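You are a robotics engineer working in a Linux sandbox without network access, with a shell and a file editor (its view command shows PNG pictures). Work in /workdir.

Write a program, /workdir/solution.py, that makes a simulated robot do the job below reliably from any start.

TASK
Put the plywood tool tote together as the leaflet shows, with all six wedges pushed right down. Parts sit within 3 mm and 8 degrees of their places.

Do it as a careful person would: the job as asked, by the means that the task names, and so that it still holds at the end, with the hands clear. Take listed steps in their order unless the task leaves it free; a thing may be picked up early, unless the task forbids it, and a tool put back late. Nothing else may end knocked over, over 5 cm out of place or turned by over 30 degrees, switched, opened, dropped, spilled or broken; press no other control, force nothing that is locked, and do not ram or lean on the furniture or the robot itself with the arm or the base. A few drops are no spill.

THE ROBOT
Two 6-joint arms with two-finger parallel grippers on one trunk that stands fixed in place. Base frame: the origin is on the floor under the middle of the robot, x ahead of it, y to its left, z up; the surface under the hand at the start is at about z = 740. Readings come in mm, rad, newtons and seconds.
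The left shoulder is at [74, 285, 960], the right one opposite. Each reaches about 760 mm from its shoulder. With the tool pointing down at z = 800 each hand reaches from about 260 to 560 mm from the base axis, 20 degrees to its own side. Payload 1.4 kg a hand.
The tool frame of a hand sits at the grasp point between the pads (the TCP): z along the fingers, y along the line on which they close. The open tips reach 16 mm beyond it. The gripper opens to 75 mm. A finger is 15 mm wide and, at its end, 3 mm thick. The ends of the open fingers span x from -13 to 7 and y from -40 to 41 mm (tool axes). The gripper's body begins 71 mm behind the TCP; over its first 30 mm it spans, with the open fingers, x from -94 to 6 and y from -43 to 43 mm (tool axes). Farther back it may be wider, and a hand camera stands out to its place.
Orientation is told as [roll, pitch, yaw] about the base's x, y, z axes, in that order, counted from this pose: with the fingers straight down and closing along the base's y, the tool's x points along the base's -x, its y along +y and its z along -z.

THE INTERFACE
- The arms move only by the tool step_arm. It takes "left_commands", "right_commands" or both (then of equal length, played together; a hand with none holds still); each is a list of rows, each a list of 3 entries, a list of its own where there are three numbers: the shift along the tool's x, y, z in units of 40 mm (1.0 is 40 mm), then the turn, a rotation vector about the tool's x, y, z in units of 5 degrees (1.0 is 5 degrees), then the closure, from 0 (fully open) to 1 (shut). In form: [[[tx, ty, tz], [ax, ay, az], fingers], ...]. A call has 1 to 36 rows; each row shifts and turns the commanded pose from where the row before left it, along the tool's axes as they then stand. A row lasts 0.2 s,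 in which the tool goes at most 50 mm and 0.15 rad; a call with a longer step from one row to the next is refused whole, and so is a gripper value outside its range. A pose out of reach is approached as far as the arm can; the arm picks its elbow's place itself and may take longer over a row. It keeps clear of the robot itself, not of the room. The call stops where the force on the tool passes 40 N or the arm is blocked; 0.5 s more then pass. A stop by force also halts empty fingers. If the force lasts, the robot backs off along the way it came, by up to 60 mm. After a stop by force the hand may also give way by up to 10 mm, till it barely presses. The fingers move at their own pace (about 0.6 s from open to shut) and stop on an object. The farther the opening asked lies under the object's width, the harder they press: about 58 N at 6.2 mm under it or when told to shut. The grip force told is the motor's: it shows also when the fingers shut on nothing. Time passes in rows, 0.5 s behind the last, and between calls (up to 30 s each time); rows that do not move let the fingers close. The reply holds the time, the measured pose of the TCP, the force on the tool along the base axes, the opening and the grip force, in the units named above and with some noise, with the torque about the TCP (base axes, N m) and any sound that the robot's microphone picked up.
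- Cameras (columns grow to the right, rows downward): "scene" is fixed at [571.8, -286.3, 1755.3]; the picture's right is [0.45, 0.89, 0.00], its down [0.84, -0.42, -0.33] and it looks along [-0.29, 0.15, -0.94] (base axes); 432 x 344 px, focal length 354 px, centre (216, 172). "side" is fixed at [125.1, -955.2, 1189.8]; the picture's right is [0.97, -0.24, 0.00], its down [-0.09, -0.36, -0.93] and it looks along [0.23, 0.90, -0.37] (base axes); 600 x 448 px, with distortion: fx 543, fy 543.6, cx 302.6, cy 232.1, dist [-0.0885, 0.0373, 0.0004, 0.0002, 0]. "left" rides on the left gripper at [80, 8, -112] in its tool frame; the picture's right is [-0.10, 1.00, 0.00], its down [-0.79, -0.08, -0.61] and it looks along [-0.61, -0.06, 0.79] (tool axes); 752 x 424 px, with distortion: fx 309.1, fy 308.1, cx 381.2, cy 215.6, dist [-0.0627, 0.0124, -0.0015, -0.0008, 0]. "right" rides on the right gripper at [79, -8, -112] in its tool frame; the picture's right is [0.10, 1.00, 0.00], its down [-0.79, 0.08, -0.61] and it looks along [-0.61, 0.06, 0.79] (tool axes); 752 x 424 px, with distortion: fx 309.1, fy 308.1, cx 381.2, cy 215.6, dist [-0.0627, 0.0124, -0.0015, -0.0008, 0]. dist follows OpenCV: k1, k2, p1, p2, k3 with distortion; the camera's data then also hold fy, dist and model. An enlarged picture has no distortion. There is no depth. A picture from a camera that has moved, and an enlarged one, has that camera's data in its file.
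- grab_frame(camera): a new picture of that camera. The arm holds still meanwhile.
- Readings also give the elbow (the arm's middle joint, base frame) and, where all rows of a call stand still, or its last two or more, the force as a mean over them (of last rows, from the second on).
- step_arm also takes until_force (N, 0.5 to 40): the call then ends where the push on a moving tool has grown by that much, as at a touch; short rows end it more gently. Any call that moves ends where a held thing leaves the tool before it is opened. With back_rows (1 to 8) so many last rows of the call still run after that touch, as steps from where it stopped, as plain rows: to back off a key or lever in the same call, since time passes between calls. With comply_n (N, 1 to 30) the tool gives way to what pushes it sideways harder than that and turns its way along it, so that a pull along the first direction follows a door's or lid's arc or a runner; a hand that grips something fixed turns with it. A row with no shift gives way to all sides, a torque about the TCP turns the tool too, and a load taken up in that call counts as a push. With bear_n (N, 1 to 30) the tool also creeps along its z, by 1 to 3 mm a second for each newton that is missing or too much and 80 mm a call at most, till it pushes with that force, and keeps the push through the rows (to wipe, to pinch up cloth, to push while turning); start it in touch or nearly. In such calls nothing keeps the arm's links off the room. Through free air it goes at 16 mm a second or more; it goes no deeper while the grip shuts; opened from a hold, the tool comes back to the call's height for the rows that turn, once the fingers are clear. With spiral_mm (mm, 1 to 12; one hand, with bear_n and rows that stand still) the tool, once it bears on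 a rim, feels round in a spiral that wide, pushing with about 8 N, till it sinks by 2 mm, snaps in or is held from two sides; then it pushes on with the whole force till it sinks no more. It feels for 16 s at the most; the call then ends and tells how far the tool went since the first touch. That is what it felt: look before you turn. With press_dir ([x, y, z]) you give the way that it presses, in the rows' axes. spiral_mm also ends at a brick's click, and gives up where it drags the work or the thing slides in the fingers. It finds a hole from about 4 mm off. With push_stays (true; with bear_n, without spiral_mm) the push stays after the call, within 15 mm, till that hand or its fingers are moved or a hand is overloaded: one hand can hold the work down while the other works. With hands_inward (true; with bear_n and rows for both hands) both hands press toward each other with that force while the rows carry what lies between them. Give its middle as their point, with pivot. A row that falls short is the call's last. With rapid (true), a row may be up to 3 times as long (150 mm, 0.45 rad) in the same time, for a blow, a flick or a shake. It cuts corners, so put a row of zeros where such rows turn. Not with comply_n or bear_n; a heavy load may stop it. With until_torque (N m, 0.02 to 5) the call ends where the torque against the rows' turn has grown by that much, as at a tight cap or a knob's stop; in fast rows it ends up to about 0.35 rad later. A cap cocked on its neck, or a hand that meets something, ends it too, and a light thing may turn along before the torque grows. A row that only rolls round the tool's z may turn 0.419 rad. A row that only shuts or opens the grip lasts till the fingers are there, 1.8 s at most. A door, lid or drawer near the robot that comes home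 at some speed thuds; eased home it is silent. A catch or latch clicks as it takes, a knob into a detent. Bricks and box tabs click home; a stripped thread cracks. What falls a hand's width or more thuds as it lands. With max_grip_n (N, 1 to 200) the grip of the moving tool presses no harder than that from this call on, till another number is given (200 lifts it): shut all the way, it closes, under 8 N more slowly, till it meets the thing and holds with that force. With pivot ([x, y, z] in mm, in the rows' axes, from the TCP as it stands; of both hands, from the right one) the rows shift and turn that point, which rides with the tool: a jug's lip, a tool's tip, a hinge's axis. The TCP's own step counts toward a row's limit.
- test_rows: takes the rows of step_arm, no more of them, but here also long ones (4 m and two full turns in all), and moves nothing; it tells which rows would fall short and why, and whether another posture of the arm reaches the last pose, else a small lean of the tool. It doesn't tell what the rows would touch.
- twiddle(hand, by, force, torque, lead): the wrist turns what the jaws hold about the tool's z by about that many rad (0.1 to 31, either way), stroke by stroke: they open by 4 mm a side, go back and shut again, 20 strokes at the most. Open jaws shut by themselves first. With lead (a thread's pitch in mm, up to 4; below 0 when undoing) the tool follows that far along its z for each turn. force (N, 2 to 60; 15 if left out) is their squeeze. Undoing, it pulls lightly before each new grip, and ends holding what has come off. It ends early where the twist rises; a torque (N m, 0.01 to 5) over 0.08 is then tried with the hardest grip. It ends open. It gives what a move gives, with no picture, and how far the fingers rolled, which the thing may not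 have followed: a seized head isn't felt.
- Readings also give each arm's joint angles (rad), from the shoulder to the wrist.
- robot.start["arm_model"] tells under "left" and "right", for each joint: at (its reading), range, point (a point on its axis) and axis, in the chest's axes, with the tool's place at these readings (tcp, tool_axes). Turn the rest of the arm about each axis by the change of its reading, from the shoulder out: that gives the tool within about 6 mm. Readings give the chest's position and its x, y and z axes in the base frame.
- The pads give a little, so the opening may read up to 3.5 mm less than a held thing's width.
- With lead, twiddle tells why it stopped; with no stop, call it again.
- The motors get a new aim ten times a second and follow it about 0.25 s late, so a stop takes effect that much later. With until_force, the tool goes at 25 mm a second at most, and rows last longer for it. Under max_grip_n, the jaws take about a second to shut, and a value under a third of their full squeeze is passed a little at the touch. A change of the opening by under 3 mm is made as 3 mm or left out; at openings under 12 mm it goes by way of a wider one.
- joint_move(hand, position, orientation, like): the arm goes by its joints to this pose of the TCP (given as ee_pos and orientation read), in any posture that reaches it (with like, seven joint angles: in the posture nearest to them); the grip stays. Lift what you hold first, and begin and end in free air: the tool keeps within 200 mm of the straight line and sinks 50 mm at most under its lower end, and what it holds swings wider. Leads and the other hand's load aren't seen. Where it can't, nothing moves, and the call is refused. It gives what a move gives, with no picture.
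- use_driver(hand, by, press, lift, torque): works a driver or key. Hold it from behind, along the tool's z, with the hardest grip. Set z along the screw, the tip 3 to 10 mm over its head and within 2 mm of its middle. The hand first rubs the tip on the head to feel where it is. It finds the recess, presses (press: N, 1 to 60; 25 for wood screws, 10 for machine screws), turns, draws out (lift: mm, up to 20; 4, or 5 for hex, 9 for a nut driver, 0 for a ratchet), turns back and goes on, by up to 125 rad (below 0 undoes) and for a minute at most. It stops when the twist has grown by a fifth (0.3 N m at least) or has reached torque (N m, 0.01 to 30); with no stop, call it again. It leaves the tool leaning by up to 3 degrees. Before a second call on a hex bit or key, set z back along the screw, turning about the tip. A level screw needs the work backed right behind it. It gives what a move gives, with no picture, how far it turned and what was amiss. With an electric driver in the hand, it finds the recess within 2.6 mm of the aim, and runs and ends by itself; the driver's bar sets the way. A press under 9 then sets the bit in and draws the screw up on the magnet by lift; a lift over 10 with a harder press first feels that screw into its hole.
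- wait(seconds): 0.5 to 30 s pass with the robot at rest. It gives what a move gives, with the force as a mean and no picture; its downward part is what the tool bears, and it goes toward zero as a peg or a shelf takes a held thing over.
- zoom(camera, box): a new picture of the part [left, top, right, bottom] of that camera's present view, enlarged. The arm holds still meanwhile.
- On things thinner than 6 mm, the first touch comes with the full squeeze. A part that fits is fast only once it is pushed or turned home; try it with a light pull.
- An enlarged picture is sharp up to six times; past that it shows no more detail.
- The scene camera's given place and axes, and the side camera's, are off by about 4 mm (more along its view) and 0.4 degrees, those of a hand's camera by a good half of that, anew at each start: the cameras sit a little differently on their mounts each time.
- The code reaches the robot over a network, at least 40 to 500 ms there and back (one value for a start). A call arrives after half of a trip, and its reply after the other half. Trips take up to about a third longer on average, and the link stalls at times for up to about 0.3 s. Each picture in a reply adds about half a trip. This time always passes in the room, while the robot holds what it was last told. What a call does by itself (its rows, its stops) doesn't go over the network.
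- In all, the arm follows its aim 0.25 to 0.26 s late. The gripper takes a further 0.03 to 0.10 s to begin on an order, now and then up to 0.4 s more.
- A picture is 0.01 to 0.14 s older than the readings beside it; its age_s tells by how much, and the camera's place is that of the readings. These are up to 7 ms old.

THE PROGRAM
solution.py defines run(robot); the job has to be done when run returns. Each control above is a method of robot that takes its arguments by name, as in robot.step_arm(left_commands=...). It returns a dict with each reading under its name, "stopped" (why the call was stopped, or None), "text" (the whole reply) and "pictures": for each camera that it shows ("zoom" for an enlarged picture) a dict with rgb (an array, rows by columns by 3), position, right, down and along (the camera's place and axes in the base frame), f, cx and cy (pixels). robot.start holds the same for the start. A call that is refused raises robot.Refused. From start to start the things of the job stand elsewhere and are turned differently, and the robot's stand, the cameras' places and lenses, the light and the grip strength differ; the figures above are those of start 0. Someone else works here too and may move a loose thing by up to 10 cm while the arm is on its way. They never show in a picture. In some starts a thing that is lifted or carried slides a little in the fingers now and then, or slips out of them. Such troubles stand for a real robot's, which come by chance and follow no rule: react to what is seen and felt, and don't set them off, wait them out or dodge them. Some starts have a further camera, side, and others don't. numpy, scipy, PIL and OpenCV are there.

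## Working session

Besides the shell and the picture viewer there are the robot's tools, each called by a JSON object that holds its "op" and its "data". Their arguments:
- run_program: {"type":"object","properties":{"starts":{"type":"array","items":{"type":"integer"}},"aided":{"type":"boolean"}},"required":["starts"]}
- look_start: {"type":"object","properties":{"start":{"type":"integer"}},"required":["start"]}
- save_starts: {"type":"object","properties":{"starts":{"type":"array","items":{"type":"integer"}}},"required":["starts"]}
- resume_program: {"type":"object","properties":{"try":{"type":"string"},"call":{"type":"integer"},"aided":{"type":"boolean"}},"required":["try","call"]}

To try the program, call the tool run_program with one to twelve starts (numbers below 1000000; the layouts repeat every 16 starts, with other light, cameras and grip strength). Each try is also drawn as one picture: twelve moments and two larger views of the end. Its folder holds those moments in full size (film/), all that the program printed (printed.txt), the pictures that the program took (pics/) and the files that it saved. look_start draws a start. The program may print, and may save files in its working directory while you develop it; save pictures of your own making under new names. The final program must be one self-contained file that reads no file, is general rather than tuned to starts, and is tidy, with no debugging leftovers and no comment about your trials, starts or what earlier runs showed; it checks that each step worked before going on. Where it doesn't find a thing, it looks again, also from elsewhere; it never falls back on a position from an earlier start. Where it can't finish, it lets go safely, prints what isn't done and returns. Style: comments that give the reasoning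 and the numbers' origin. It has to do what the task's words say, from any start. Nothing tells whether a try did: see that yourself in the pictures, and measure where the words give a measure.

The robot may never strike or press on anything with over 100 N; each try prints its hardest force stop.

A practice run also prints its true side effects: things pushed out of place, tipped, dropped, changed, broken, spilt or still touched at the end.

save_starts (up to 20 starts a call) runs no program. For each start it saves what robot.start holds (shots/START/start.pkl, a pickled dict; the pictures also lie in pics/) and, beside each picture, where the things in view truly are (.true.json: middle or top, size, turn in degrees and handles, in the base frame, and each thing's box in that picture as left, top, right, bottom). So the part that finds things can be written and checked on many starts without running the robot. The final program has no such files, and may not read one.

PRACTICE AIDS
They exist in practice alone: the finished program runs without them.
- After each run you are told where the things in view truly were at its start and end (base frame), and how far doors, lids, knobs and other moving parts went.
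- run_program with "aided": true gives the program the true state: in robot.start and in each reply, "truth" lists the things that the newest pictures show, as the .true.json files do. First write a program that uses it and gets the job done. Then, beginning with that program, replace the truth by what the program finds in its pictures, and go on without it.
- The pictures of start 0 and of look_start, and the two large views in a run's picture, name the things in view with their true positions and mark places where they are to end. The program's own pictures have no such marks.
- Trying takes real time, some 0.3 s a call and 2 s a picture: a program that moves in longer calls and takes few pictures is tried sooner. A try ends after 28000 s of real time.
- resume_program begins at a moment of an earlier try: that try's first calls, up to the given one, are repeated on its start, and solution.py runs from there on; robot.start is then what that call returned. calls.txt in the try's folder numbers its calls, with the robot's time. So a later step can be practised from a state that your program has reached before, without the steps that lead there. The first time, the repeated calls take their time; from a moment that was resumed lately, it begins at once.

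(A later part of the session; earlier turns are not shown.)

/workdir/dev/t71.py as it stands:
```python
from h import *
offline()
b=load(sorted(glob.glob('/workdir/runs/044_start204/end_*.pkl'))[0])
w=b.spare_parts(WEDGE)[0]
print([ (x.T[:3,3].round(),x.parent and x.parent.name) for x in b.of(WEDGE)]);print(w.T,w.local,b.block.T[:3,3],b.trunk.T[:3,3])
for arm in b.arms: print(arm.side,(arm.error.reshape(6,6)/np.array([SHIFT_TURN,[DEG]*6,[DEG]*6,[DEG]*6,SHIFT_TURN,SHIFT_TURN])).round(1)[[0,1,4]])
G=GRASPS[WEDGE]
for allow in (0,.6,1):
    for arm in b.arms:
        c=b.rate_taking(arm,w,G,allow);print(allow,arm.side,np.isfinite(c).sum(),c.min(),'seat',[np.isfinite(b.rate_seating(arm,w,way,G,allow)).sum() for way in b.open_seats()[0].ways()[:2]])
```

```bash
cd /workdir && cat src/k_job.py
```

```text
# ---------------------------------------------------------------------------
# Finding again what has been moved or dropped
# ---------------------------------------------------------------------------

class Finder(Worker):
    def close_views(self, points):
        """Close pictures of the points: from above, and then from each free hand."""
        yield self.picture(self.scene, points, 60)
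        for arm in sorted(self.arms, key=lambda a: -a.sign * points[:, 1].mean()):
            try:
                if not arm.held:
                    self.hand_view(arm, points, 200)
                    yield self.picture(arm.camera, points, 60)
            except Trouble:
                pass

    def is_there(self, part):
        local, stands = part.local, part.parent is not None and part.parent.shape in (HOLDER, REST)
        for picture in self.close_views(apply(part.T, part.shape.outline)):
            fit = self.place([picture], part, [(local, on_table(6, 2))]) if stands else self.fit([picture])
            count, share = fit.seen(part)
            if count >= 25 and not 0.4 < share < 0.6:
                return share > 0.5
        return True

    def find_in_seat(self, part):
        """Looks whether a part that has gone from beside an open seat has dropped into it, or part of the way."""
        seats = [seat for step in self.steps for seat in step if seat.shape is part.shape and not seat.part]
        gaps = [norm((seat.at()[:3, 3] - part.T[:3, 3]) * (1, 1, 0.5)) - seat.depth for seat in seats]
        if min(gaps, default=np.inf) > 30:
            return False
        seat = seats[np.argmin(gaps)]
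        way, before = seat.facing(part), part.T
        guesses = [before] + [way.at(short) for short in np.arange(0, min(seat.depth, 60), 8)]
        points = np.vstack([apply(T, part.shape.outline) for T in (before, way.at())])
        for picture in itertools.islice(self.close_views(points), 1, None):
            found, basis = [], loose(1.2 + 2.5 * np.abs(way.direction()), 3)
            for part.T in guesses:
                fit = Fit([picture], [part], self.hiders() + [part], {part: basis}, 3)
                if fit.agrees([part], 25, 0.65) and offsets(part, way)[0].max() < seat.depth:
                    found.append((fit.score, part.T))
            if found:
                part.T = max(found, key=lambda f: f[0])[1]
                part.ride_on(seat.on)
                self.things.append(part)
                seat.part, seat.tries = part, 0
                return True
        part.T = before
        return False

    def resting(self, shape, T, eye):
        """The pose T, brought along the line of sight from the eye till it first touches something."""
        ray = unit(apply(T, shape.middle) - eye)
        poses = np.array([shifted(T, mm * ray) for mm in range(-180, 120, 3)])
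        room = clearance(carried(poses, shape.outline), np.zeros(len(shape.outline)), self.things).min(1)
        return poses[(room < 0).argmax()]

    def fallen_poses(self, picture, part, point, reach):
        """The poses near the point at which the picture best shows the part, lying at any slant or standing."""
        shape, eye, hiders = part.shape, picture.camera.T[:3, 3], self.hiders()
        known = np.zeros(picture.size[::-1], np.uint8)
        pixels, _, span = Fit([picture], self.things, hiders, {}, 0)._points(picture)[:3]
        cv2.polylines(known, np.stack([pixels - span / 2, pixels + span / 2], 1).round().astype(np.int32), False, 1,
                      max(round(2 * GRID * picture.f[0] / norm(point - eye)), 1))
        found = []
        for T in slanted_places(picture, shape, point, reach, known):
            for roll in [0, np.pi / 2][:1 + (shape is BAR)]:
                part.T = self.resting(shape, T @ pose(R=rot(X * roll)), eye)
                for share in (1, 0.4):
                    middle = apply(part.T, shape.middle)
                    basis = loose((3, 3, 15), (7, 7, 2), turn_onto(Z, eye - middle), middle - part.T[:3, 3])
                    fit = Fit([picture], [part], hiders + [part], {part: share * basis}, 2)
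                found += [(fit.score, part.T)] if fit.agrees([part], 50, 0.55) else []
        upright = pose(-shape.low[2] * Z)
        standing = likely_places(picture, [(shape, upright)], self.around(point, reach), (0, np.pi), 8)
        standing = [T @ upright for T in standing if self.is_vacant(shape, T @ upright)]
        return [T for _, T in sorted(found, key=lambda f: -f[0])[:3]] + standing[:2]

    def rate_pose(self, part, pictures):
        """Fits the part to pictures from several sides. Returns the score, or 0 unless two of them bear it out."""
        hiders, cameras = self.things + [part], {picture.camera: loose(0.7, 0.15) for picture in pictures}
        for share in (1, 0.3):
            basis = loose(6, 4, None, part.T[:3, :3] @ part.shape.middle)
            fit = Fit(pictures, [part], hiders, {part: share * basis, **cameras}, 3)
            T = part.T
            shares = [Fit([p], [part], hiders, {part: loose(0.3, 0.1)}, 1).agrees([part], 25, 0.6) for p in pictures]
            fit.undo()
            part.T = T
        say("    cand", apply(T, part.shape.middle).round(), T[:3, 1].round(2), fit.seen(part), shares, round(fit.score))
        return fit.score * (sum(shares) >= 2 and fit.agrees([part], 80, 0.6) and self.is_vacant(part.shape, T))

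    def find_fallen(self, part):
        """Looks for a panel or the bar round where it was last known, from above and with each free hand."""
        shape, last = part.shape, part.T
        point = np.r_[apply(last, shape.middle)[:2], TABLE + 40]
        slots = [] if shape is BAR else [seat.at() for seat in self.places_to_lay(shape)[0]]
        pictures = [self.overview().fixed()]
        for reach in (180, 330):
            guesses = self.fallen_poses(pictures[0], part, point, reach)
            aim = apply(guesses[0], shape.middle) if guesses else point
            for arm in [arm for arm in self.arms if not arm.held]:
                try:
                    pictures.append(self.hand_view(arm, aim + box(-90, 90, -90, 90, 0, 0), 290, 130).fixed())
                    guesses += self.fallen_poses(pictures[-1], part, point, reach)
                except Trouble:
                    pass
            # It may have dropped back into its holder.
            guesses += [T for T in slots if norm(T[:2, 3] - point[:2]) < 70]
            score, T = max(((self.rate_pose(part, pictures), part.T) for part.T in guesses),
                           key=lambda r: r[0], default=(0, last))
            if score > 0:
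                # The bar is alike either way up.
                part.T = T @ pose(R=rot(X * np.pi * (shape is BAR and T[2, 2] < 0)))
                self.level_out(part)
                self.things.append(part)
                return
        part.T = last
        raise Trouble(f"the {part.name} is not to be seen")

    def level_out(self, part):
        """A part that is found within 5 degrees and 4 mm of lying on the bare table does so."""
        axis = np.abs(part.T[2, :3]).argmax()
        up, middle = part.T[:3, axis] * np.sign(part.T[2, axis]), apply(part.T, part.shape.middle)
        sunk = middle[2] - TABLE - (part.shape.high - part.shape.middle)[axis]
        if angle_between(up, Z) < 5 * DEG and abs(sunk) < 4:
            part.T = twisted(part.T, np.r_[-sunk * Z, rotvec(turn_onto(up, Z))], middle)

    def find_again(self, root, overview):
        """Puts a thing on the table, with all that it carries, where it now is. Returns whether it was seen."""
        group = [root] + [thing for thing in self.group(root) if thing is not root]
        zoom = self.picture(self.scene, corners_of(group), 60)
        fit = self.fit([zoom], {root: on_table(3, 1.5)})
        if fit.seen(*group)[0] >= 30 and not fit.agrees(group, 30, 0.5) and not fit.agrees([root], 30, 0.6):
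            near, far = self.around(root.T[:3, 3], 130), self.around(root.T[:3, 3], 300)
            turns = heading(root.T) + np.array([-70, 70]) * DEG
            views = itertools.chain([(overview, near), (overview, far)], ((p, far) for p in self.hand_views(near, 165)))
            zoom = next(filter(None, (self.spot(picture, group, area, turns) for picture, area in views)), None)
        if zoom and root is self.block:     # its holes repeat, so it fits nearly as well one hole off
            places = [root.T @ pose(X * k * np.diff(BLOCK_HOLES)[0]) for k in (0, -1, 1)]
            root.T = max(((Fit([zoom], [root], self.hiders(), {root: on_table(2, 1)}).score, root.T)
                          for root.T in places), key=lambda r: r[0])[1]
        return bool(zoom)

    def take_stock(self):
        overview = self.overview()
        unseen = [root for root in [self.floor, self.block, self.rest] + self.of(HOLDER)
                  if not self.find_again(root, overview)]
        for part in [thing for thing in self.things if thing in self.doubted and thing.shape in GRASPS]:
            if part is not self.floor and not any(arm.held is part for arm in self.arms) and not self.is_there(part):
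                say("LOST", part.name, part.T[:3, 3].round())
                self.lose(part)
        while self.missing:
            part = self.missing[0]
            if part.shape is WEDGE:     # the search for one may have turned up another as well
                count = 7 - sum(other.shape is WEDGE for other in self.missing)
                if len(self.of(WEDGE)) < count and not self.find_in_seat(part):
                    self.find_wedges(part.T[:3, 3], count)
            elif not self.find_in_seat(part):
                self.find_fallen(part)
            say("FOUND", self.things[-1].name, self.things[-1].T[:3, 3].round(), self.things[-1].T[2, :3].round(1))
            self.missing.pop(0)
        self.doubted = set()
        for root in unseen:     # a fallen part may have hidden it
            if not self.find_again(root, self.overview()) and root is self.floor:
                raise Trouble("the floor is not to be seen")


# ---------------------------------------------------------------------------
# The whole job
# ---------------------------------------------------------------------------

# Taking and setting in 13 parts, with changes of grip, makes some 40 steps; these limits only end work
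# that gets nowhere.
MOST_STEPS, MOST_TROUBLES, MOST_IN_A_ROW, MOST_SLIDES = 200, 25, 4, 8


class Job(Finder):
    upset = 0       # steps that have gone wrong in a row
    troubles = 0    # and in all
    slides = 0      # how often the tote has been slid

    def take_next(self):
        move = self.first_move(self.tidying_move)
        if not move and not self.fallen_panels() and self.slide_tote():
            return
        move = move or self.first_move(self.clearing_move, self.building_move)
        if not move and self.slide_tote(0.2):
            return
        if not move:
            raise Trouble(f"no hand can bring a {self.open_seats()[0].kind} to its place")
        part, seat, _, arm, grasp, way = move
        say("=====", seat.kind, seat.at()[:3, 3].round(), "part", part.T[:3, 3].round(), arm.side, round(move[2], 1), *(("left", way.left, "ask", way.cost,
            "lean", round(angle_between((way.at() @ grasp["T"])[:3, 2], -Z) / DEG)) if way else ("PASS",)), "w", grasp["width"])
        arm.goal, arm.tries = seat, 0
        self.take(arm, part, grasp, 66 if part.parent is self.floor and part.shape is not WEDGE else 32)
        if way is None:
            self.pass_on(arm, [seat])

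    def pass_on(self, arm, seats):
        """Passes the held part to the other hand, if that can bring it to one of the seats. Returns whether it has."""
        part, other = arm.held, arm.other
        meeting = part.shape is not WEDGE and seats and not other.held and self.meeting(arm, part, part.local, seats)
        if not meeting:
            return False
        q, grasp, other.goal = meeting
        say("  PASSING", forward(q, arm.foot)[0][:3, 3].round(), (q / DEG).round(), "w", grasp["width"])
        self.travel(arm, q)
        self.check_seen(self.watch(arm), [part], part.name)
        arm.busy, other.tries = True, arm.tries
        self.close_on(other, part, grasp)
        part.parent, part.local = other.hand, other.lie
        other.held, other.way_out = part, None
        self.release(arm)
        self.watch(other, slip=2)
        self.park(arm)
        return True

    def lay_anywhere(self, arm):
        """Lowers the held part onto a clear patch of the table, as flat as may be, lets go and looks for it anew."""
        part = arm.held
        lies = WEDGE_LIES if part.shape is WEDGE else LIES[part.shape]
        spots = self.clearings(part.shape, lies[-1:]) @ (*part.shape.middle, 1)
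        hands = self.downward(900, 75)
        corners = carried(hands, apply(part.local, part.shape.corners))
        hands[:, :2, 3] = np.resize(spots, (len(hands), 4))[:, :2] - corners.mean(1)[:, :2]
        hands[:, 2, 3] = TABLE + 2 - corners[..., 2].min(1)
        wide = arm.grasp["width"] + arm.grasp["gape"]
        stages = [(hands, wide), (shifted(hands, 50 * Z), wide), (backed(hands, arm.grasp["depth"] + 15), wide)]
        costs = self.rate(arm, stages, self.obstacles(arm, other=False), 0.3) + np.ptp(corners[..., 2], axis=1) / 60
        if costs.min() == np.inf:
            raise Trouble(f"the {part.name} can't be put anywhere")
        say("LAY ANYWHERE", hands[costs.argmin()][:3, 3].round())
        self.travel(arm, arm.angles(shifted(hands[costs.argmin()], 50 * Z)))
        must(arm.line(hands[costs.argmin()], 6, 0.6))
        arm.relax()
        self.lose(part)
        self.release(arm)
        self.take_stock()

    def tick_off(self, seat):
        """Notes that a part is right in. Driving a wedge draws the floor along by some mm, and an
        end that has none stays behind; so that has to be looked at again."""
        seat.part.home, seat.tries = seat.facing(seat.part).local, 0
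        for end in self.steps[0] if seat in self.steps[1] else []:
            if end.part and not self.is_wedged(end):
                end.part.home = None

    def set_down(self, arm):
        """Puts what the arm holds into the seat that it is meant for or, failing that, where it can be taken anew."""
        part, arm.tries = arm.held, arm.tries + 1
        if arm.goal.kind == "wedge" and (arm.tries == 3 or arm.goal not in self.open_seats()):
            arm.tries = max(arm.tries, 3)
            # The bar or an end may have slid over the hole.
            for seat in self.steps[4] if arm.goal.on is self.bar else self.steps[0]:
                if seat.part:
                    seat.part.home = None
        places = self.places_to_lay(part.shape)
        options = [[arm.goal]] * (arm.tries <= 2) + (places if arm.tries <= 3 else places[::-1])
        in_joint = arm.goal.part is part and offsets(part, arm.goal.facing(part))[0].min() < arm.goal.depth
        options = [[arm.goal]] if in_joint else options     # carrying it off would drag the tote along
        tried = ((seat, self.bring(arm, seat)) for seat in itertools.chain(*options))
        seat, way = next((pair for pair in tried if pair[1]), (None, None))
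        if not way and in_joint:
            part.ride_on(self.floor)
            self.release(arm)
            raise Trouble(f"the {part.name} can't be pushed right in")
        if not way:
            if arm.tries > 4 or not any(self.pass_on(arm, seats) for seats in options):
                self.lay_anywhere(arm)
            return
        say("  way", way.kind, "left", way.left, "ask", way.cost)
        arm.failures.append(way.at() @ inv(part.local))     # till it has worked
        try:
            eyes = self.feed(arm, way)
            arm.failures.pop()
        except Trouble:
            # A part that is in its joint would drag the tote along if it were drawn out; it is let go and pressed home.
            if not (arm.has_hold() and way.depth and offsets(part, way)[0].min() < way.gates[-1] - 5):
                raise
            arm.relax()
            eyes = []
        part.ride_on(way.on if way.on.shape else None)
        for other in itertools.chain(*self.steps):
            if other is seat:
                seat.part, seat.tries = part, seat.tries * (seat.part is part)
            elif other.part is part:
                other.part = None
        self.release(arm)
        right_in = self.inspect(arm, part, seat, eyes)
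        self.withdraw(arm.other)
        if seat.part and right_in and not (way.left and part.shape is WEDGE):      # that one hasn't been pushed yet
            self.tick_off(seat)
        if seat.kind == "block" and not right_in and offsets(part, seat.facing(part))[0].max() > 4:
            self.inspect(self.press(part, seat, 4), part, seat)

    def drive_home(self, seat):
        """Works on a part that is in its seat but not right in. If that is of no use, it is taken out again."""
        part, seat.tries = seat.part, seat.tries + 1
        sideways = seat.kind in ("end", "bar")
        if seat.tries > len(seat.pushes) and not sideways:
            seat.part = None
        elif self.inspect(None if sideways else self.press(part, seat, seat.pushes[seat.tries - 1]), part, seat):
            self.tick_off(seat)
        elif seat.kind == "bar":
            self.centre_bar(seat)
        elif seat.kind == "end":
            plan = self.plan([part], [seat], 0.6).get((part, seat))
            if plan is None or seat.tries > 6:
                raise Trouble("an end can't be pushed right on")
            _, arm, grasp, _ = plan
            arm.goal, arm.tries = seat, 0
            self.take(arm, part, grasp, 0)

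    def centre_bar(self, seat):
        """Draws the bar, which lies in both windows, to the middle of the tote."""
        bar, middle = self.bar, seat.facing(self.bar).local
        bar.local = bar.home = shifted(middle, X * bar.local[0, 3])
        cost, *handle = self.best_handle([bar], [pose(-bar.home[0, 3] * self.floor.T[:3, 0])], self.group(bar))
        if cost == np.inf or seat.tries > 6:
            raise Trouble("the bar can't be brought to the middle")
        arm = handle[0]
        say("CENTRE BAR", bar.home[0, 3].round(1), arm.side, round(cost, 1), apply(handle[2]["T"], FINGERTIP * Z).round(), handle[2]["width"])
        with self.handling(*handle):
            along = self.floor.T[:3, 0]
            goal = shifted(arm.hand.T, -bar.home[0, 3] * along)
            must(arm.settle(goal, lambda: abs((arm.hand.T - goal)[:3, 3] @ along) / 0.7))
            bar.local, bar.home = middle, None      # it is looked at once more
            arm.relax()

    def slide_tote(self, gain=None):
        """Slides the tote to where it suits the hands better. Returns whether there was such a move."""
        # Most is gained before the ends go on.
        gain = gain or (2.5 if any(seat.part for seat in self.steps[0]) else 1.0)
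        move = self.slides < MOST_SLIDES and self.sliding_move(gain)
        if not move:
            return False
        arm, part, grasp, goal = move
        self.slides += 1
        with self.handling(arm, part, grasp):
            grip = inv(self.floor.T) @ arm.hand.T
            stopped = arm.line(goal @ grip, 6, 0.6, 3)
            arm.relax()
            self.floor.T = twisted(self.floor.T, difference(arm.hand.T @ inv(grip), self.floor.T) * FLAT)
        must(stopped)
        self.take_stock()
        return True

    def regroup(self):
        """Gets the hands out of the work and looks at the whole bench again."""
        for arm in self.arms:
            if arm.held and arm.gap < 4:
                part, arm.held = arm.held, None
                self.lose(part)
                arm.set_opening(10)     # the robot may stop one more call for what has left the fingers
            elif arm.held and not arm.has_hold():       # it has turned in the fingers, and is only laid down
                arm.grasp["width"], arm.tries = arm.gap + 1, 3
        for arm in sorted(self.arms, key=lambda a: a.held is None):
            self.withdraw(arm)
        for arm in self.arms:
            if arm.held:
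                self.examine(arm)
        self.take_stock()
        # A held part's grip was chosen for where the tote lay.
        if any(arm.held and arm.goal.on is self.floor for arm in self.arms):
            self.slide_tote()

    def review(self):
        """A last look at the tote from either side. Returns whether every part is still in its place."""
        for arm in self.arms:
            points = corners_of(self.group(self.floor))
            self.hand_view(arm, points[arm.sign * (points[:, 1] - self.floor.T[1, 3]) > 0], 240)
        self.doubted &= set(self.group(self.floor))
        if self.doubted:
            say("DOUBTED", [(t.name, t.T[:3, 3].round()) for t in self.doubted])
            self.take_stock()
        return not self.open_seats()

    def step(self):
        """Does the next thing that there is to do. Returns whether the tote is finished."""
        holding = [arm for arm in self.arms if arm.held]
        unfinished = [seat for seat in self.open_seats() if seat.part]
        if not self.steps:
            self.survey()
            self.steps = self.seats()
        elif self.upset:
            self.regroup()
        elif holding:
            self.set_down(holding[0])
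        elif unfinished:
            self.drive_home(unfinished[0])
        elif not self.open_seats():
            return self.review()
        elif self.doubted:
            say("DOUBTED", [(t.name, t.T[:3, 3].round()) for t in self.doubted])
            self.regroup()
        else:
            self.take_next()
        return False

    def attempt(self, action):
        """Runs the action and notes whether it has gone wrong; a fit that breaks down counts as that, too."""
        try:
            result, self.upset = action(), 0
            return result
        except (Trouble, self.robot.Refused, ValueError) as trouble:
            say("TROUBLE", trouble)
            print(f"Hitch: {trouble}.")
            self.upset, self.troubles = self.upset + 1, self.troubles + 1
            return None

    def stand_down(self):
        """Lays down what is still held, and takes the hands away."""
        for arm in self.arms * 3:
            self.attempt(lambda: self.withdraw(arm))
            if arm.held and arm.gap > 4:
                arm.tries = max(arm.tries, 3)
                self.attempt(lambda: self.set_down(arm))
        for arm in self.arms:
            if arm.held:        # no place will take it: it is lowered onto whatever is under it
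                points, bodies = corners_of([arm.held]), self.obstacles(arm)
                drop = next(mm for mm in range(0, 900, 2)
                            if clearance(points[None] - mm * Z, np.zeros(len(points)), bodies).min() < 3)
                self.attempt(lambda: arm.line(shifted(arm.hand.T, -drop * Z), 6))
                arm.held.ride_on(None)
                arm.held = None
                self.attempt(lambda: arm.set_opening(75))
        for arm in self.arms * 2:
            self.attempt(lambda: self.park(arm, 105))

    def work(self):
        finished = False
        for _ in range(MOST_STEPS):
            finished = self.attempt(self.step)
            if finished or self.upset >= MOST_IN_A_ROW or self.troubles >= MOST_TROUBLES:
                break
        self.stand_down()
        if finished:
            print("The tote is together and all six wedges are down.")
        else:
            left = [seat.kind for step in self.steps for seat in step if not seat.is_done()]
            left = [kind for k, kind in enumerate(left) if kind != "bar" or "bar" in left[:k]]
            print(f"Not done: {', '.join(left) or ('the last check' if self.steps else 'finding the parts')}.")


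def run(robot):
    Job(robot).work()
```

```bash
cd /workdir && sed -n 245,285p src/i_plan.py; cat src/j_work.py | sed -n 1,230p
```

```text
        return costs

    def plan(self, parts, seats, allow=0.0):
        """For each part and seat that one grip can join: cost, arm, grasp, and the way into the seat."""
        if not parts or not seats:
            return {}
        plans, grasps = {}, GRASPS[seats[0].shape]
        takings = [np.array([self.rate_taking(arm, part, grasps, allow) + self.shunning(arm, part.T @ grasps["come"])
                             for part in parts]) + grasps["cost"] for arm in self.arms]
        for seat in seats:
            for way in seat.ways():
                for arm, taking in zip(self.arms, takings):
                    # Grasps that can't better any plan so far are not rated.
                    best = np.array([plans.get((part, seat), (np.inf,))[0] for part in parts])
                    able = (taking + way.cost + 0.5 < np.minimum(best, best.min() + 3)[:, None]).any(0)
                    if able.any():
                        costs = (taking[:, able] + self.rate_seating(arm, parts[0], way, grasps[able], allow) +
                                 self.shunning(arm, way.at() @ grasps["T"][able]))
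                        for part, row, least in zip(parts, costs, best):
                            if row.min() < least:
                                plans[part, seat] = (row.min(), arm, grasps[able][row.argmin()], way)
        return plans

    def hole_seats(self):
        return [Seat("block", WEDGE, self.block, inv(self.block.T) @ T) for T in self.free_holes()]

    def seats(self):
        """The leaflet's steps 2 to 7; within a step the order is free, and the bar may go in from either end."""
        floor, across = self.floor, rot(Z * np.pi / 2)
        return [[Seat("end", END, floor, pose((s * END_X, 0, 0), across), -s * X) for s in (1, -1)],
                [Seat("wedge", WEDGE, floor, pose((s * HOLE_X, t * TENON_Y, DECK_Z)))
                 for s in (1, -1) for t in (1, -1)],
                [Seat("side", SIDE, floor, pose((0, s * SIDE_Y, DECK_Z))) for s in (-1, 1)],
                [Seat("divider", DIVIDER, floor, pose((s * DIVIDER_X, 0, DECK_Z), across)) for s in (1, -1)],
                [Seat("bar", BAR, floor, pose((0, 0, WINDOW_Z)), s * X) for s in (1, -1)],
                [Seat("wedge", WEDGE, self.bar, pose((s * HOLE_X, 0, 8))) for s in (1, -1)]]

    def is_wedged(self, seat):
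        """Whether a wedge holds the end of the tote that the seat is at."""
        return any(wedge.is_done() and wedge.local[0, 3] * seat.local[0, 3] > 0 for wedge in self.steps[1])

# ---------------------------------------------------------------------------
# Taking a part and setting it in
# ---------------------------------------------------------------------------

IN_PLANE = np.array([1, 0, 1, 0, 1, 0])     # the pads square a part up; only these ways can it lie off between them


def offsets(part, way, up=0.0):
    """How far the part's key points lie short of their seat, and how they lie beside the way there."""
    gaps = apply(way.at(), way.keys) + up * Z - apply(part.T, way.keys)
    short = gaps @ way.direction()
    return short, gaps - np.outer(short, way.direction())


def is_pinched(part):
    """Whether a part that rides on a hand reaches in between its pads."""
    pads = np.array([(x, 0, z) for x in (-6, 0, 5) for z in (FINGERTIP, 8, 0, -10)])
    return part.shape.distance(apply(inv(part.local), pads)).min() < 1


class Worker(Planner):
    # Seeing the part

    def views(self, arm, part, eyes, points, whole, get):
        """Pictures for placing a part: a wedge needs an enlarged one, the other parts fill the view as it is."""
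        pictures = [get(arm.camera)] if whole or part.shape is not WEDGE else []
        if part.shape is WEDGE:
            pictures.append(get(arm.camera, corners_of([part]), 32))
        return pictures + [get(eye, points, 45) for eye in eyes]

    def place(self, pictures, part, guesses):
        """Fits all that is in view. The part has few edges beside the rest, so it also gets a search of its own
        from each guess (a pose on its parent and its looseness). Later ones have to do clearly better; the second
        is tried only if the first isn't good, and the rest only if both are poor."""
        part.local, basis = guesses[0]
        fit = self.fit(pictures, {part: basis}, 3)
        best = joint = (fit.seen(part)[1] + 0.03, part.local)
        held = any(arm.held is part for arm in self.arms)
        for k, (part.local, looseness) in enumerate(guesses):
            count, share = Fit(pictures, [part], self.hiders(), {part: looseness}, 4).seen(part)
            possible = count > 0.6 * fit.seen(part)[0] and (not held or is_pinched(part))
            best = max(best, (share * possible - 0.07 * min(k, 2), part.local), key=lambda b: b[0])
            if k < 2 and (best[0] > 0.8 - 0.2 * k or fit.seen(part)[0] < 12):
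                break
        part.local = best[1]
        return fit if best is joint else self.fit(pictures, {part: basis / 3}, 1)

    def is_plausible(self, fit, bodies):
        """Where things are right, 60 % or more of their edges are found, and elsewhere some 30 %."""
        count, share = fit.seen(*bodies)
        return count < 12 or share > 0.42

    def check_seen(self, fit, bodies, name):
        if not self.is_plausible(fit, bodies):
            raise Trouble(f"the {name} is not where it should be")

    def sight(self, arm, part, whole):
        """Places the hand and a part that it is about to take."""
        play = ((0.6, 0.4, 0.3), (1, 1, 2)) if part.shape is WEDGE else ((1, 0.3, 0), (0.1, 0, 0.2))
        pictures = self.views(arm, part, [], None, whole, self.picture)
        fit = self.fit(pictures, {part: loose(*play, part.T)} if part.parent and part.home is None else {}, 3)
        if not self.is_plausible(fit, [part]):
            self.doubted.add(part)
            if part.shape is WEDGE:
                self.lose(part)
            raise Trouble(f"the {part.name} is not where it should be")

    def in_hand(self, arm, slip):
        """How a held part may lie between the pads: it slides by slip mm and swings about the fingertips.
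        The bar, held by two edges, may also have rolled a little."""
        part, tips = arm.held, apply(arm.hand.T, FINGERTIP * Z)
        basis = loose((slip, 0.3, slip), (0.6, 1.5 * slip, 0.7), arm.hand.T, tips - part.T[:3, 3])
        return np.hstack([basis, loose(0, (2 * slip, 0, 0), part.T)]) if arm.holds_by_edges() else basis

    def watch(self, arm, eyes=(), points=None, whole=False, slip=0.8):
        """Places the held part and what is round it, by the hand's own camera and the other eyes."""
        part, meant = arm.held, arm.grasp["T"]
        if not arm.has_hold():
            raise Trouble(f"the {part.name} has slipped out")
        off = difference(inv(arm.lie @ meant), np.eye(4))
        local = arm.lie if part.shape is BAR else inv(meant @ twisted(np.eye(4), off * IN_PLANE))
        pictures = self.views(arm, part, eyes, points, whole, self.picture)
        # It may have slid down between the pads, or swung about the fingertips.
        down, wide = unit(arm.hand.T[2, :3] * (-1, 0, -1)), self.in_hand(arm, 5)
        slides = np.r_[0, np.arange(12, max(arm.grasp["depth"], 45), 10)]
        moves = [np.r_[mm * down, 0, 0, 0] for mm in slides] + [np.r_[0, 0, 0, Y * a * DEG] for a in (-45, -22, 22, 45)]
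        starts = [local] + [inv(meant)] * int(norm(off[:3]) > 8)        # an earlier slide may have been misjudged
        guesses = [(twisted(start, move, FINGERTIP * Z), wide) for start in starts for move in moves]
        fit = self.place(pictures, part, [(local, self.in_hand(arm, slip))] + guesses)
        # The hand's own camera gives the same picture each time, with the same error in depth, which mustn't add up.
        moved = norm(apply(part.local, part.shape.corners) - apply(local, part.shape.corners), axis=1).max()
        if eyes or moved > 2:
            arm.lie = part.local
        arm.has_slid = not eyes and (arm.has_slid or moved > 8)
        say("     in hand", (difference(inv(part.local @ meant), np.eye(4)) / SHIFT_TURN).round(1), fit.seen(part))
        return fit

    def examine(self, arm):
        """A hand's own camera sees a panel edge on, and may miss that it has slid. So the other looks from aside."""
        part, other = arm.held, arm.other
        points = np.vstack([corners_of([part]), corners_of([part]) - 40 * Z])

        def cost():
            view = self.imagined(other.camera)
            aside = abs(unit(other.camera.T[:3, 3] - points.mean(0)) @ arm.hand.T[:3, 1])
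            seen = self.count_seen(view, part) / len(part.shape.edge)
            return -4 * aside * seen - 0.2 * min(len(self.in_view([view])), 3)

        bodies, q = self.obstacles(other), None
        if not other.held:
            self.ready(other, other.opening)
            q = self.best_of(other, self.viewpoints(other, points.mean(0), 220, 400, 5),
                             lambda qs: self.room(other, qs, bodies) > 25, cost)
        corners = q is not None and self.route(other, q, bodies)
        if corners:
            self.go_by(other, corners)
            self.watch(arm, [other.camera], points, True, 2)
            self.park(other)
        else:
            self.watch(arm, [self.scene], points, True, 2)

    def inspect(self, arm, part, seat, eyes=()):
        """Places a part that has been let go, as it was left or in its seat. Returns whether it is right in."""
        way = seat.facing(part)
        if arm is None:
            arm = max(self.arms, key=lambda a: a.sign * part.T[1, 3] - 1000 * bool(a.held))
            self.hand_view(arm, apply(part.T, part.shape.outline), 150 + part.shape.radius)
        gap = min(norm(way.at()[:3, 3] - part.T[:3, 3]), 20)
        along = max(gap / 3, 3 * (seat.kind in ("end", "bar")))     # these may slide
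        basis = loose(1 + np.abs(way.direction()) * along, 1.5 + gap / 3)
        points = self.focus(way, part, 0)
        if sum(self.count_seen(p, part) for p in self.views(arm, part, eyes, points, False, self.imagined)) < 20:
            self.hand_view(arm, apply(part.T, part.shape.outline), 150)
        pictures = self.views(arm, part, eyes, points, False, self.picture)
        seated = way.local if part.parent else way.at()
        fit = self.place(pictures, part, [(part.local, basis), (seated, loose(1, 1.5))])
        short, beside = offsets(part, way)
        say("   left at", short.round(1), (beside @ way.on.T[:3, :3]).round(1).tolist(),
            (difference(part.T, way.at())[3:] @ way.on.T[:3, :3] / DEG).round(1), fit.seen(part))
        if not fit.agrees([part], 10, 0.42):
            self.lose(part)
            raise Trouble(f"the {part.name} hasn't stayed where it was put")
        # One picture tells badly how high it stands.
        if seat.kind in ("table", "rest", "holder") and short.max() < 9:
            part.T = twisted(way.at(), difference(part.T, way.at()) * FLAT)
        # Well within the task's 3 mm and 8 degrees; a wedge has to be down to what a picture can tell.
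        least, most = (-3, 1.0) if part.shape is WEDGE else (-1.3, 1.3) if seat.kind == "bar" else (-3, 1.8)
        return (least < short.min() and short.max() < most and
                norm(beside, axis=1).max() < 2.8 and norm(difference(part.T, way.at())[3:]) < 6 * DEG)

    def focus(self, way, part, gate):
        """What an enlarged picture has to show of the part and its seat."""
        keys = np.vstack([apply(way.at(short), way.keys) for short in (gate - 16, gate + 10)])
        return np.vstack([keys - 40 * Z, keys + 25 * Z]) if part.shape is BAR else np.vstack([keys, corners_of([part])])

    # Taking

    def make_room(self, arm, hands):
        """Sends the other arm away if it is near any of these poses."""
        angles = np.array([arm.angles(T) for T in hands])
        if not arm.other.busy and self.room(arm, angles, arm.other.bodies, table=False).min() < 28:
            self.park(arm.other)

    def withdraw(self, arm):
        """Takes the hand out of a tight place, by the way that was noted on going in."""
        way_out, arm.way_out, arm.busy = arm.way_out, None, False
        if way_out is not None:
            if arm.push.any():
                arm.relax()
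            must(arm.line(way_out, 10, 0.5))

    def close_on(self, arm, part, grasp):
        """Brings the open fingers round the part, by sight, and shuts them."""
        def hand(back=0.0):
            return backed(part.T @ grasp["come"], back)

        def slip():
            return inv(hand(back)) @ arm.hand.T

        def miss():
            return np.abs((apply(slip(), FINGERTIP * Z) - FINGERTIP * Z) / (2.0, 1.5, 2.5)).max()

        self.ready(arm, grasp["span"] + grasp["gape"])
        arm.grasp = grasp.copy()
        arm.grasp["T"], arm.grasp["width"] = grasp["come"], grasp["span"]
        arm.failures.append(hand())     # till it has worked
        self.make_room(arm, [hand(), hand(grasp["depth"])])
        self.travel(arm, arm.angles(hand(grasp["depth"] + HOVER)))
        self.sight(arm, part, True)
        if self.rate_taking(arm, part, np.array([grasp]), 1.0)[0] == np.inf:
            raise Trouble(f"the {part.name} can't be taken as planned")
        arm.way_out = hand(grasp["depth"] + HOVER)
        must(arm.line(hand(grasp["depth"] + 3), 15, 1.0, 3))
        self.sight(arm, part, False)
        # Fingers that enter slots are lined up first.
        for back in [grasp["depth"] + 3, 0] if grasp["gape"] < 10 else [0]:
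            for _ in range(2):
                must(arm.settle(hand(back), miss))
                self.sight(arm, part, False)
                say("take miss", round(miss(), 2), difference(slip(), np.eye(4)) / SHIFT_TURN)
                if miss() < 1.2:
                    break
        arm.lie = inv(grasp["come"] @ twisted(np.eye(4), difference(slip(), np.eye(4)) * IN_PLANE))
        arm.set_opening(0)
        say("gap", arm.gap)
        if part.shape is BAR:
            arm.follow_roll()
        if not arm.has_hold():
            arm.set_opening(grasp["span"] + grasp["gape"])
            self.doubted.add(part)
            raise Trouble(f"the fingers have missed the {part.name}")
        arm.failures.pop()

    @contextlib.contextmanager
    def handling(self, arm, part, grasp):
        """Takes hold of a part of the tote, and lets go whatever happens, since it must not be lifted."""
        self.close_on(arm, part, grasp)
        try:
            yield
        finally:
            self.release(arm)

    def take(self, arm, part, grasp, lift):
        self.close_on(arm, part, grasp)
        part.parent, part.local, part.home = arm.hand, arm.lie, None
        arm.held, arm.way_out, arm.has_slid = part, None, False
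        if lift:
            must(arm.line(shifted(arm.hand.T, lift * Z), 6, 0.6))
        self.watch(arm, slip=1.0 if grasp["span"] == grasp["width"] else 2.0)
```

```bash
cd /workdir/dev && python t71.py; python t72.py; grep -n "trunk" ../src/*.py
```

```text
[(array([ 401., -179.,  776.]), 'floor'), (array([ 372., -180.,  874.]), 'bar'), (array([ 341., -181.,  776.]), 'floor'), (array([336.,  51., 776.]), 'floor'), (array([396.,  53., 776.]), 'floor'), (array([ 205., -226.,  768.]), 'block')]
[[  -0.05   -1.      0.01  204.5 ]
 [   1.     -0.05    0.01 -225.65]
 [  -0.01    0.01    1.    767.86]
 [   0.      0.      0.      1.  ]] [[  1.     0.     0.01 -68.89]
 [ -0.     1.    -0.01  -0.74]
 [ -0.01   0.01   1.    27.86]
 [  0.     0.     0.     1.  ]] [ 200.41 -156.87  740.  ] [ -0.   -0.  960.1]
left [[-0.2  0.5 -0.9  0.2 -1.3  0. ]
 [ 0.1  0.6  0.5  1.6 -1.2 -0.2]
 [ 0.2 -0.1 -2.   0.2 -0.1  0. ]]
right [[-17.5  -4.1   0.9  -0.1  -0.5  -0.1]
 [ -0.2   0.2  -0.1  -1.6   0.8   3.1]
 [  0.1  -0.2  -1.9   0.1  -0.2   0. ]]
0 left 0 inf seat [np.int64(76), np.int64(76)]
0 right 0 inf seat [np.int64(6), np.int64(6)]
0.6 left 0 inf seat [np.int64(108), np.int64(108)]
0.6 right 0 inf seat [np.int64(22), np.int64(22)]
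1 left 0 inf seat [np.int64(140), np.int64(140)]
1 right 0 inf seat [np.int64(27), np.int64(27)]
left 146 84
131 spare [13. 15. 11.] trunk [-6.  9. 10.] rest [11. 16. 16.] q [-74.  62.  50.  45.  -5.  12.] z [ 0.01 -0.35 -0.94] off [ -2.  15. -12.]
133 spare [20. 22. 18.] trunk [-6.  7.  8.] rest [11. 16. 16.] q [-74.  56.  63.  33.  -6.  12.] z [ 0.01 -0.43 -0.9 ] off [ -2.  15. -13.]
211 spare [5. 7. 1.] trunk [-6. 11.  7.] rest [ 6. 16. 16.] q [-75.  70.  34.  57.  -4.  12.] z [ 0.   -0.27 -0.96] off [ -2.  14. -11.]
293 spare [ 5.  6. -0.] trunk [-6. 11. 12.] rest [12. 16. 16.] q [-74.  70.  33.  59.  -4.  12.] z [ 0.   -0.27 -0.96] off [ -2.  14. -11.]
295 spare [14. 16. 12.] trunk [-6.  9. 10.] rest [11. 16. 16.] q [-74.  61.  52.  44.  -5.  12.] z [ 0.01 -0.35 -0.94] off [ -2.  15. -12.]
297 spare [21. 23. 19.] trunk [-6.  7.  8.] rest [11. 16. 16.] q [-74.  55.  65.  32.  -6.  12.] z [ 0.01 -0.43 -0.9 ] off [ -2.  15. -13.]
right 483 420
110 spare [18. 22. 22.] trunk [-4. 10.  9.] rest [11. 16. 16.] q [  9.  -5. 157.  27.  29. -86.] z [-0.03  0.49 -0.87] off [-12.  -4.   4.]
112 spare [18. 25. 22.] trunk [-4. 11.  9.] rest [11. 16. 16.] q [ 14.  -6. 157.  27.  24. -81.] z [-0.03  0.42 -0.91] off [-13.  -3.   4.]
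114 spare [19. 26. 23.] trunk [-4. 11. 11.] rest [12. 16. 16.] q [ 19.  -6. 156.  27.  18. -76.] z [-0.02  0.33 -0.94] off [-13.  -2.   4.]
116 spare [21. 27. 24.] trunk [-4. 12. 12.] rest [12. 16. 16.] q [ 24.  -5. 154.  27.  13. -71.] z [-0.02  0.25 -0.97] off [-13.  -2.   4.]
118 spare [22. 28. 26.] trunk [-4. 12. 11.] rest [12. 16. 16.] q [ 29.  -3. 153.  28.   8. -67.] z [-0.02  0.17 -0.99] off [-14.  -1.   3.]
121 spare [18. 25. 22.] trunk [-4. 12.  9.] rest [13. 16. 16.] q [  6.  -3. 157.  29.   4.  90.] z [-0.01  0.08 -1.  ] off [-7. -2.  4.]
[ 129.32  136.12 1806.42]
../src/g_bench.py:41:        self.trunk = Body("trunk", TRUNK, pose(start["chest position"]), margin=5)
../src/g_bench.py:60:        return self.things + [self.trunk] + self.arms[0].bodies + self.arms[1].bodies
../src/g_bench.py:149:        bodies = [t for t in self.things if t is not arm.held and t not in but] + [self.trunk] + self.walls
../src/h_survey.py:158:                        and unhidden(eye, point[None], leaflets + [self.trunk])[0]):
../src/i_plan.py:317:        bodies = self.things + [self.trunk, Body("", BUILDING_ROOM, self.floor.T)]
```

```bash
cd /workdir && cat dev/h.py | head -80; cat dev/t10.py; ls runs | wc -l; ls runs/*/end_*.pkl | awk -F/ '{print $2}' | uniq | tail -50; ls shots | tr '\n' ' '
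```

```text
"""dev harness: records calls, saves overlays of fits, checkpoints"""
import lib,copyreg,traceback,io
from lib import *
_names={id(v):k for k,v in vars(lib).items() if isinstance(v,Shape)}
for i,s in enumerate(FINGERS): _names[id(s)]=f'FINGERS[{i}]'
for i,s in enumerate(LINKS): _names[id(s)]=f'LINKS[{i}]'
def _shape(n): return eval(n,vars(lib))
copyreg.pickle(Shape,lambda s:(_shape,(_names[id(s)],)))
def _shape_name(s): return _names.get(id(s))
def _none(): return None
class Spy:
    def __init__(s,robot):
        s.robot=robot;s.start=robot.start;s.Refused=robot.Refused;s.n=0;s.time=robot.start['time'];s.last=robot.start;s.truth=robot.start.get('truth');s.log=[];s.worst=0
    def __reduce__(s): return (_none,())
    def __getattr__(s,name):
        f=getattr(s.robot,name)
        def call(**k):
            s.n+=1
            r=f(**k);s.time=r.get('time',s.time)
            if 'left_ee_pos' in r: s.last=r
            if r.get('truth') is not None and r.get('pictures'): s.truth=r['truth']
            if r.get('stopped'): say('  !! stopped:',r['stopped'])
            t=r.get('text','')
            for line in t.splitlines():
                if 'sound' in line.lower() or 'hear' in line.lower(): say('  !! ',line[:150])
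            s.log.append((s.n,name,k,{a:b for a,b in r.items() if a not in('pictures','truth')}))
            return r
        return call
spy=None;LOG=None;OV=True;count=[0]
def say(*a):
    LOG.write(f'[{spy.n:4d} {spy.time:6.1f}] '+' '.join(str(x) for x in a)+'\n');LOG.flush()
lib.say=say
_fit=Bench.fit
def fit(self,pictures,free=None,tries=2,**k):
    before={t:t.T for t in self.things+[a.hand for a in self.arms]};t0=time.process_time()
    pre=dumps((self,pictures,free,tries,k)) if OV=='keep' else None
    f=_fit(self,pictures,free,tries,**k)
    count[0]+=1;tag=f'{spy.n:04d}_{count[0]%10}'
    txt=[]
    for b in f.free:
        if b in before:
            d=difference(b.T,before[b])
            if norm(d[:3])>1 or norm(d[3:])>DEG: txt.append(f'{b.name[:5]}:{d[:3].round(1).tolist()}{(d[3:]/DEG).round(1).tolist()}'.replace(' ',''))
    sup=' '.join(f'{b.name[:3]}{f.seen(b)[0]}/{f.seen(b)[1]*100:.0f}' for b in f.shown if f.seen(b)[0]>8 and (f.seen(b)[1]<.6 or (free and b in free) or b.name=='floor'))
    say(f'  fit {tag} {"".join(p.camera.name[0] for p in pictures)} {time.process_time()-t0:.1f}s',' '.join(txt),'|',sup)
    if OV:
        ims=[overlay(f,i) for i in range(len(pictures))]
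        h=max(i.shape[0] for i in ims)
        cv2.imwrite(f'o{tag}.jpg',np.hstack([np.pad(i,((0,h-i.shape[0]),(0,0),(0,0))) for i in ims])[...,::-1],[1,88])
        if pre: open(f'f{tag}.pkl','wb').write(pre)
    return f
Bench.fit=fit
def _pic(camera,rgb,f,centre,dist,size):
    d={'f':f[0],'fy':f[1],'cx':centre[0]+.5,'cy':centre[1]+.5,'dist':dist,'size':size}
    if rgb is not None: d['rgb']=cv2.imdecode(rgb,1)
    return Picture(d,camera)
copyreg.pickle(Picture,lambda p:(_pic,(p.camera,None if p.rgb is None else cv2.imencode('.png',p.rgb)[1],p.f,p.centre,p.dist,p.size)))
def dumps(x): return pickle.dumps(x)
def keep(name,x): open(name+'.pkl','wb').write(dumps(x))
def load(path): return pickle.load(open(path,'rb'))
def attach(job,robot):
    job.robot=robot
    for a in job.arms: a.robot=robot
def begin(robot):
    global spy,LOG
    spy=Spy(robot);LOG=open('log.txt','w');return spy
def offline():
    global spy,LOG,OV
    class S: n=0;time=0
    spy=S();LOG=sys.stdout;OV=False
_picture=Bench.picture
PICS=[]
def picture(self,*a,**k):
    p=_picture(self,*a,**k)
    if OV=='keep': keep(f'p{spy.n:04d}',(self,p,a,k))
    return p
Bench.picture=picture
def guarded(f):
    try: f()
    except Exception:
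from h import *
offline()
def desc(seat,c,arm,g,way):
    if way is None: return f"{seat.kind[:2]}:{arm.side[0]}{c:.1f}PASSw{g['width']:.0f}"
    T=way.at()@g['T'];lean=np.sign(T[2,0])*np.arccos(-T[2,2])/DEG
    return f"{way.kind[:2]}{way.at()[:2,3].round() if way.kind in('table','rest') else ''}:{arm.side[0]}{c:.1f}/{lean:.0f}"+(f"w{g['width']:.0f}" if way.kind=='bar' or g['width']>30 else '')+(f"A{way.cost:.1f}" if way.cost else '')
def dry(b,s,slide=True):
    t0=time.time();out=[]
    while b.open_seats() and len(out)<25:
        move=b.first_move(b.tidying_move)
        if not move and slide:
            m=b.sliding_move(2.5 if any(x.part for x in b.steps[0]) else 1.0)
            if m: out.append(f'SLIDE{b.floor.T[:2,3].round()}{heading(b.floor.T)/DEG-90:.0f}>{m[3][:2,3].round()}{heading(m[3])/DEG-90:.0f}');b.floor.T=m[3];continue
        move=move or b.first_move(b.clearing_move,b.building_move)
        if not move: out.append('STUCK'+str([x.local[:3,3] for x in b.open_seats()]));break
        part,seat,c,arm,g,way=move
        out.append(desc(seat,c,arm,g,way));part.ride_on(seat.on if seat.on.shape else None);part.T=seat.at()
        if seat.kind not in('block','table','rest','holder'): seat.part=part;part.home=seat.local
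        if seat.kind=='end' and len(b.open_seats())==1:
            out+=[f'LOOSE{w.T[:3,3].round()}{w.T[:3,:3].round(1).tolist()}' for w in b.spare_parts(WEDGE) if w.parent is None]
    print(s,' '.join(out),round(time.time()-t0),'s',flush=True)
if __name__=='__main__':
  for s in [int(a) for a in sys.argv[2:]]:
    b=surveyed(s);b.steps=b.seats();dry(b,s,int(sys.argv[1]))
111
031_start0
031_start13
031_start2
031_start4
033_start16
033_start18
033_start24
033_start30
034_start17
034_start22
034_start25
034_start31
035_start34
035_start40
035_start42
035_start44
036_start43
036_start50
036_start56
036_start58
038_start31
038_start33
038_start41
038_start56
039_start46
039_start57
039_start66
039_start72
040_start66
041_start48
041_start49
041_start52
041_start62
044_start204
044_start220
0 1 10 11 12 13 14 15 2 3 4 5 6 7 8 9 
```

```bash
cd /workdir; cat dev/stub.py; cat dev/cfg.py
```

```text
import os
os.environ['OPENBLAS_NUM_THREADS']=os.environ['OMP_NUM_THREADS']='1'
import sys; sys.path.insert(0,'/workdir/dev')
import drive
def run(robot): drive.run(robot)
OV='keep'
TROUBLES=5
DROP={}
```

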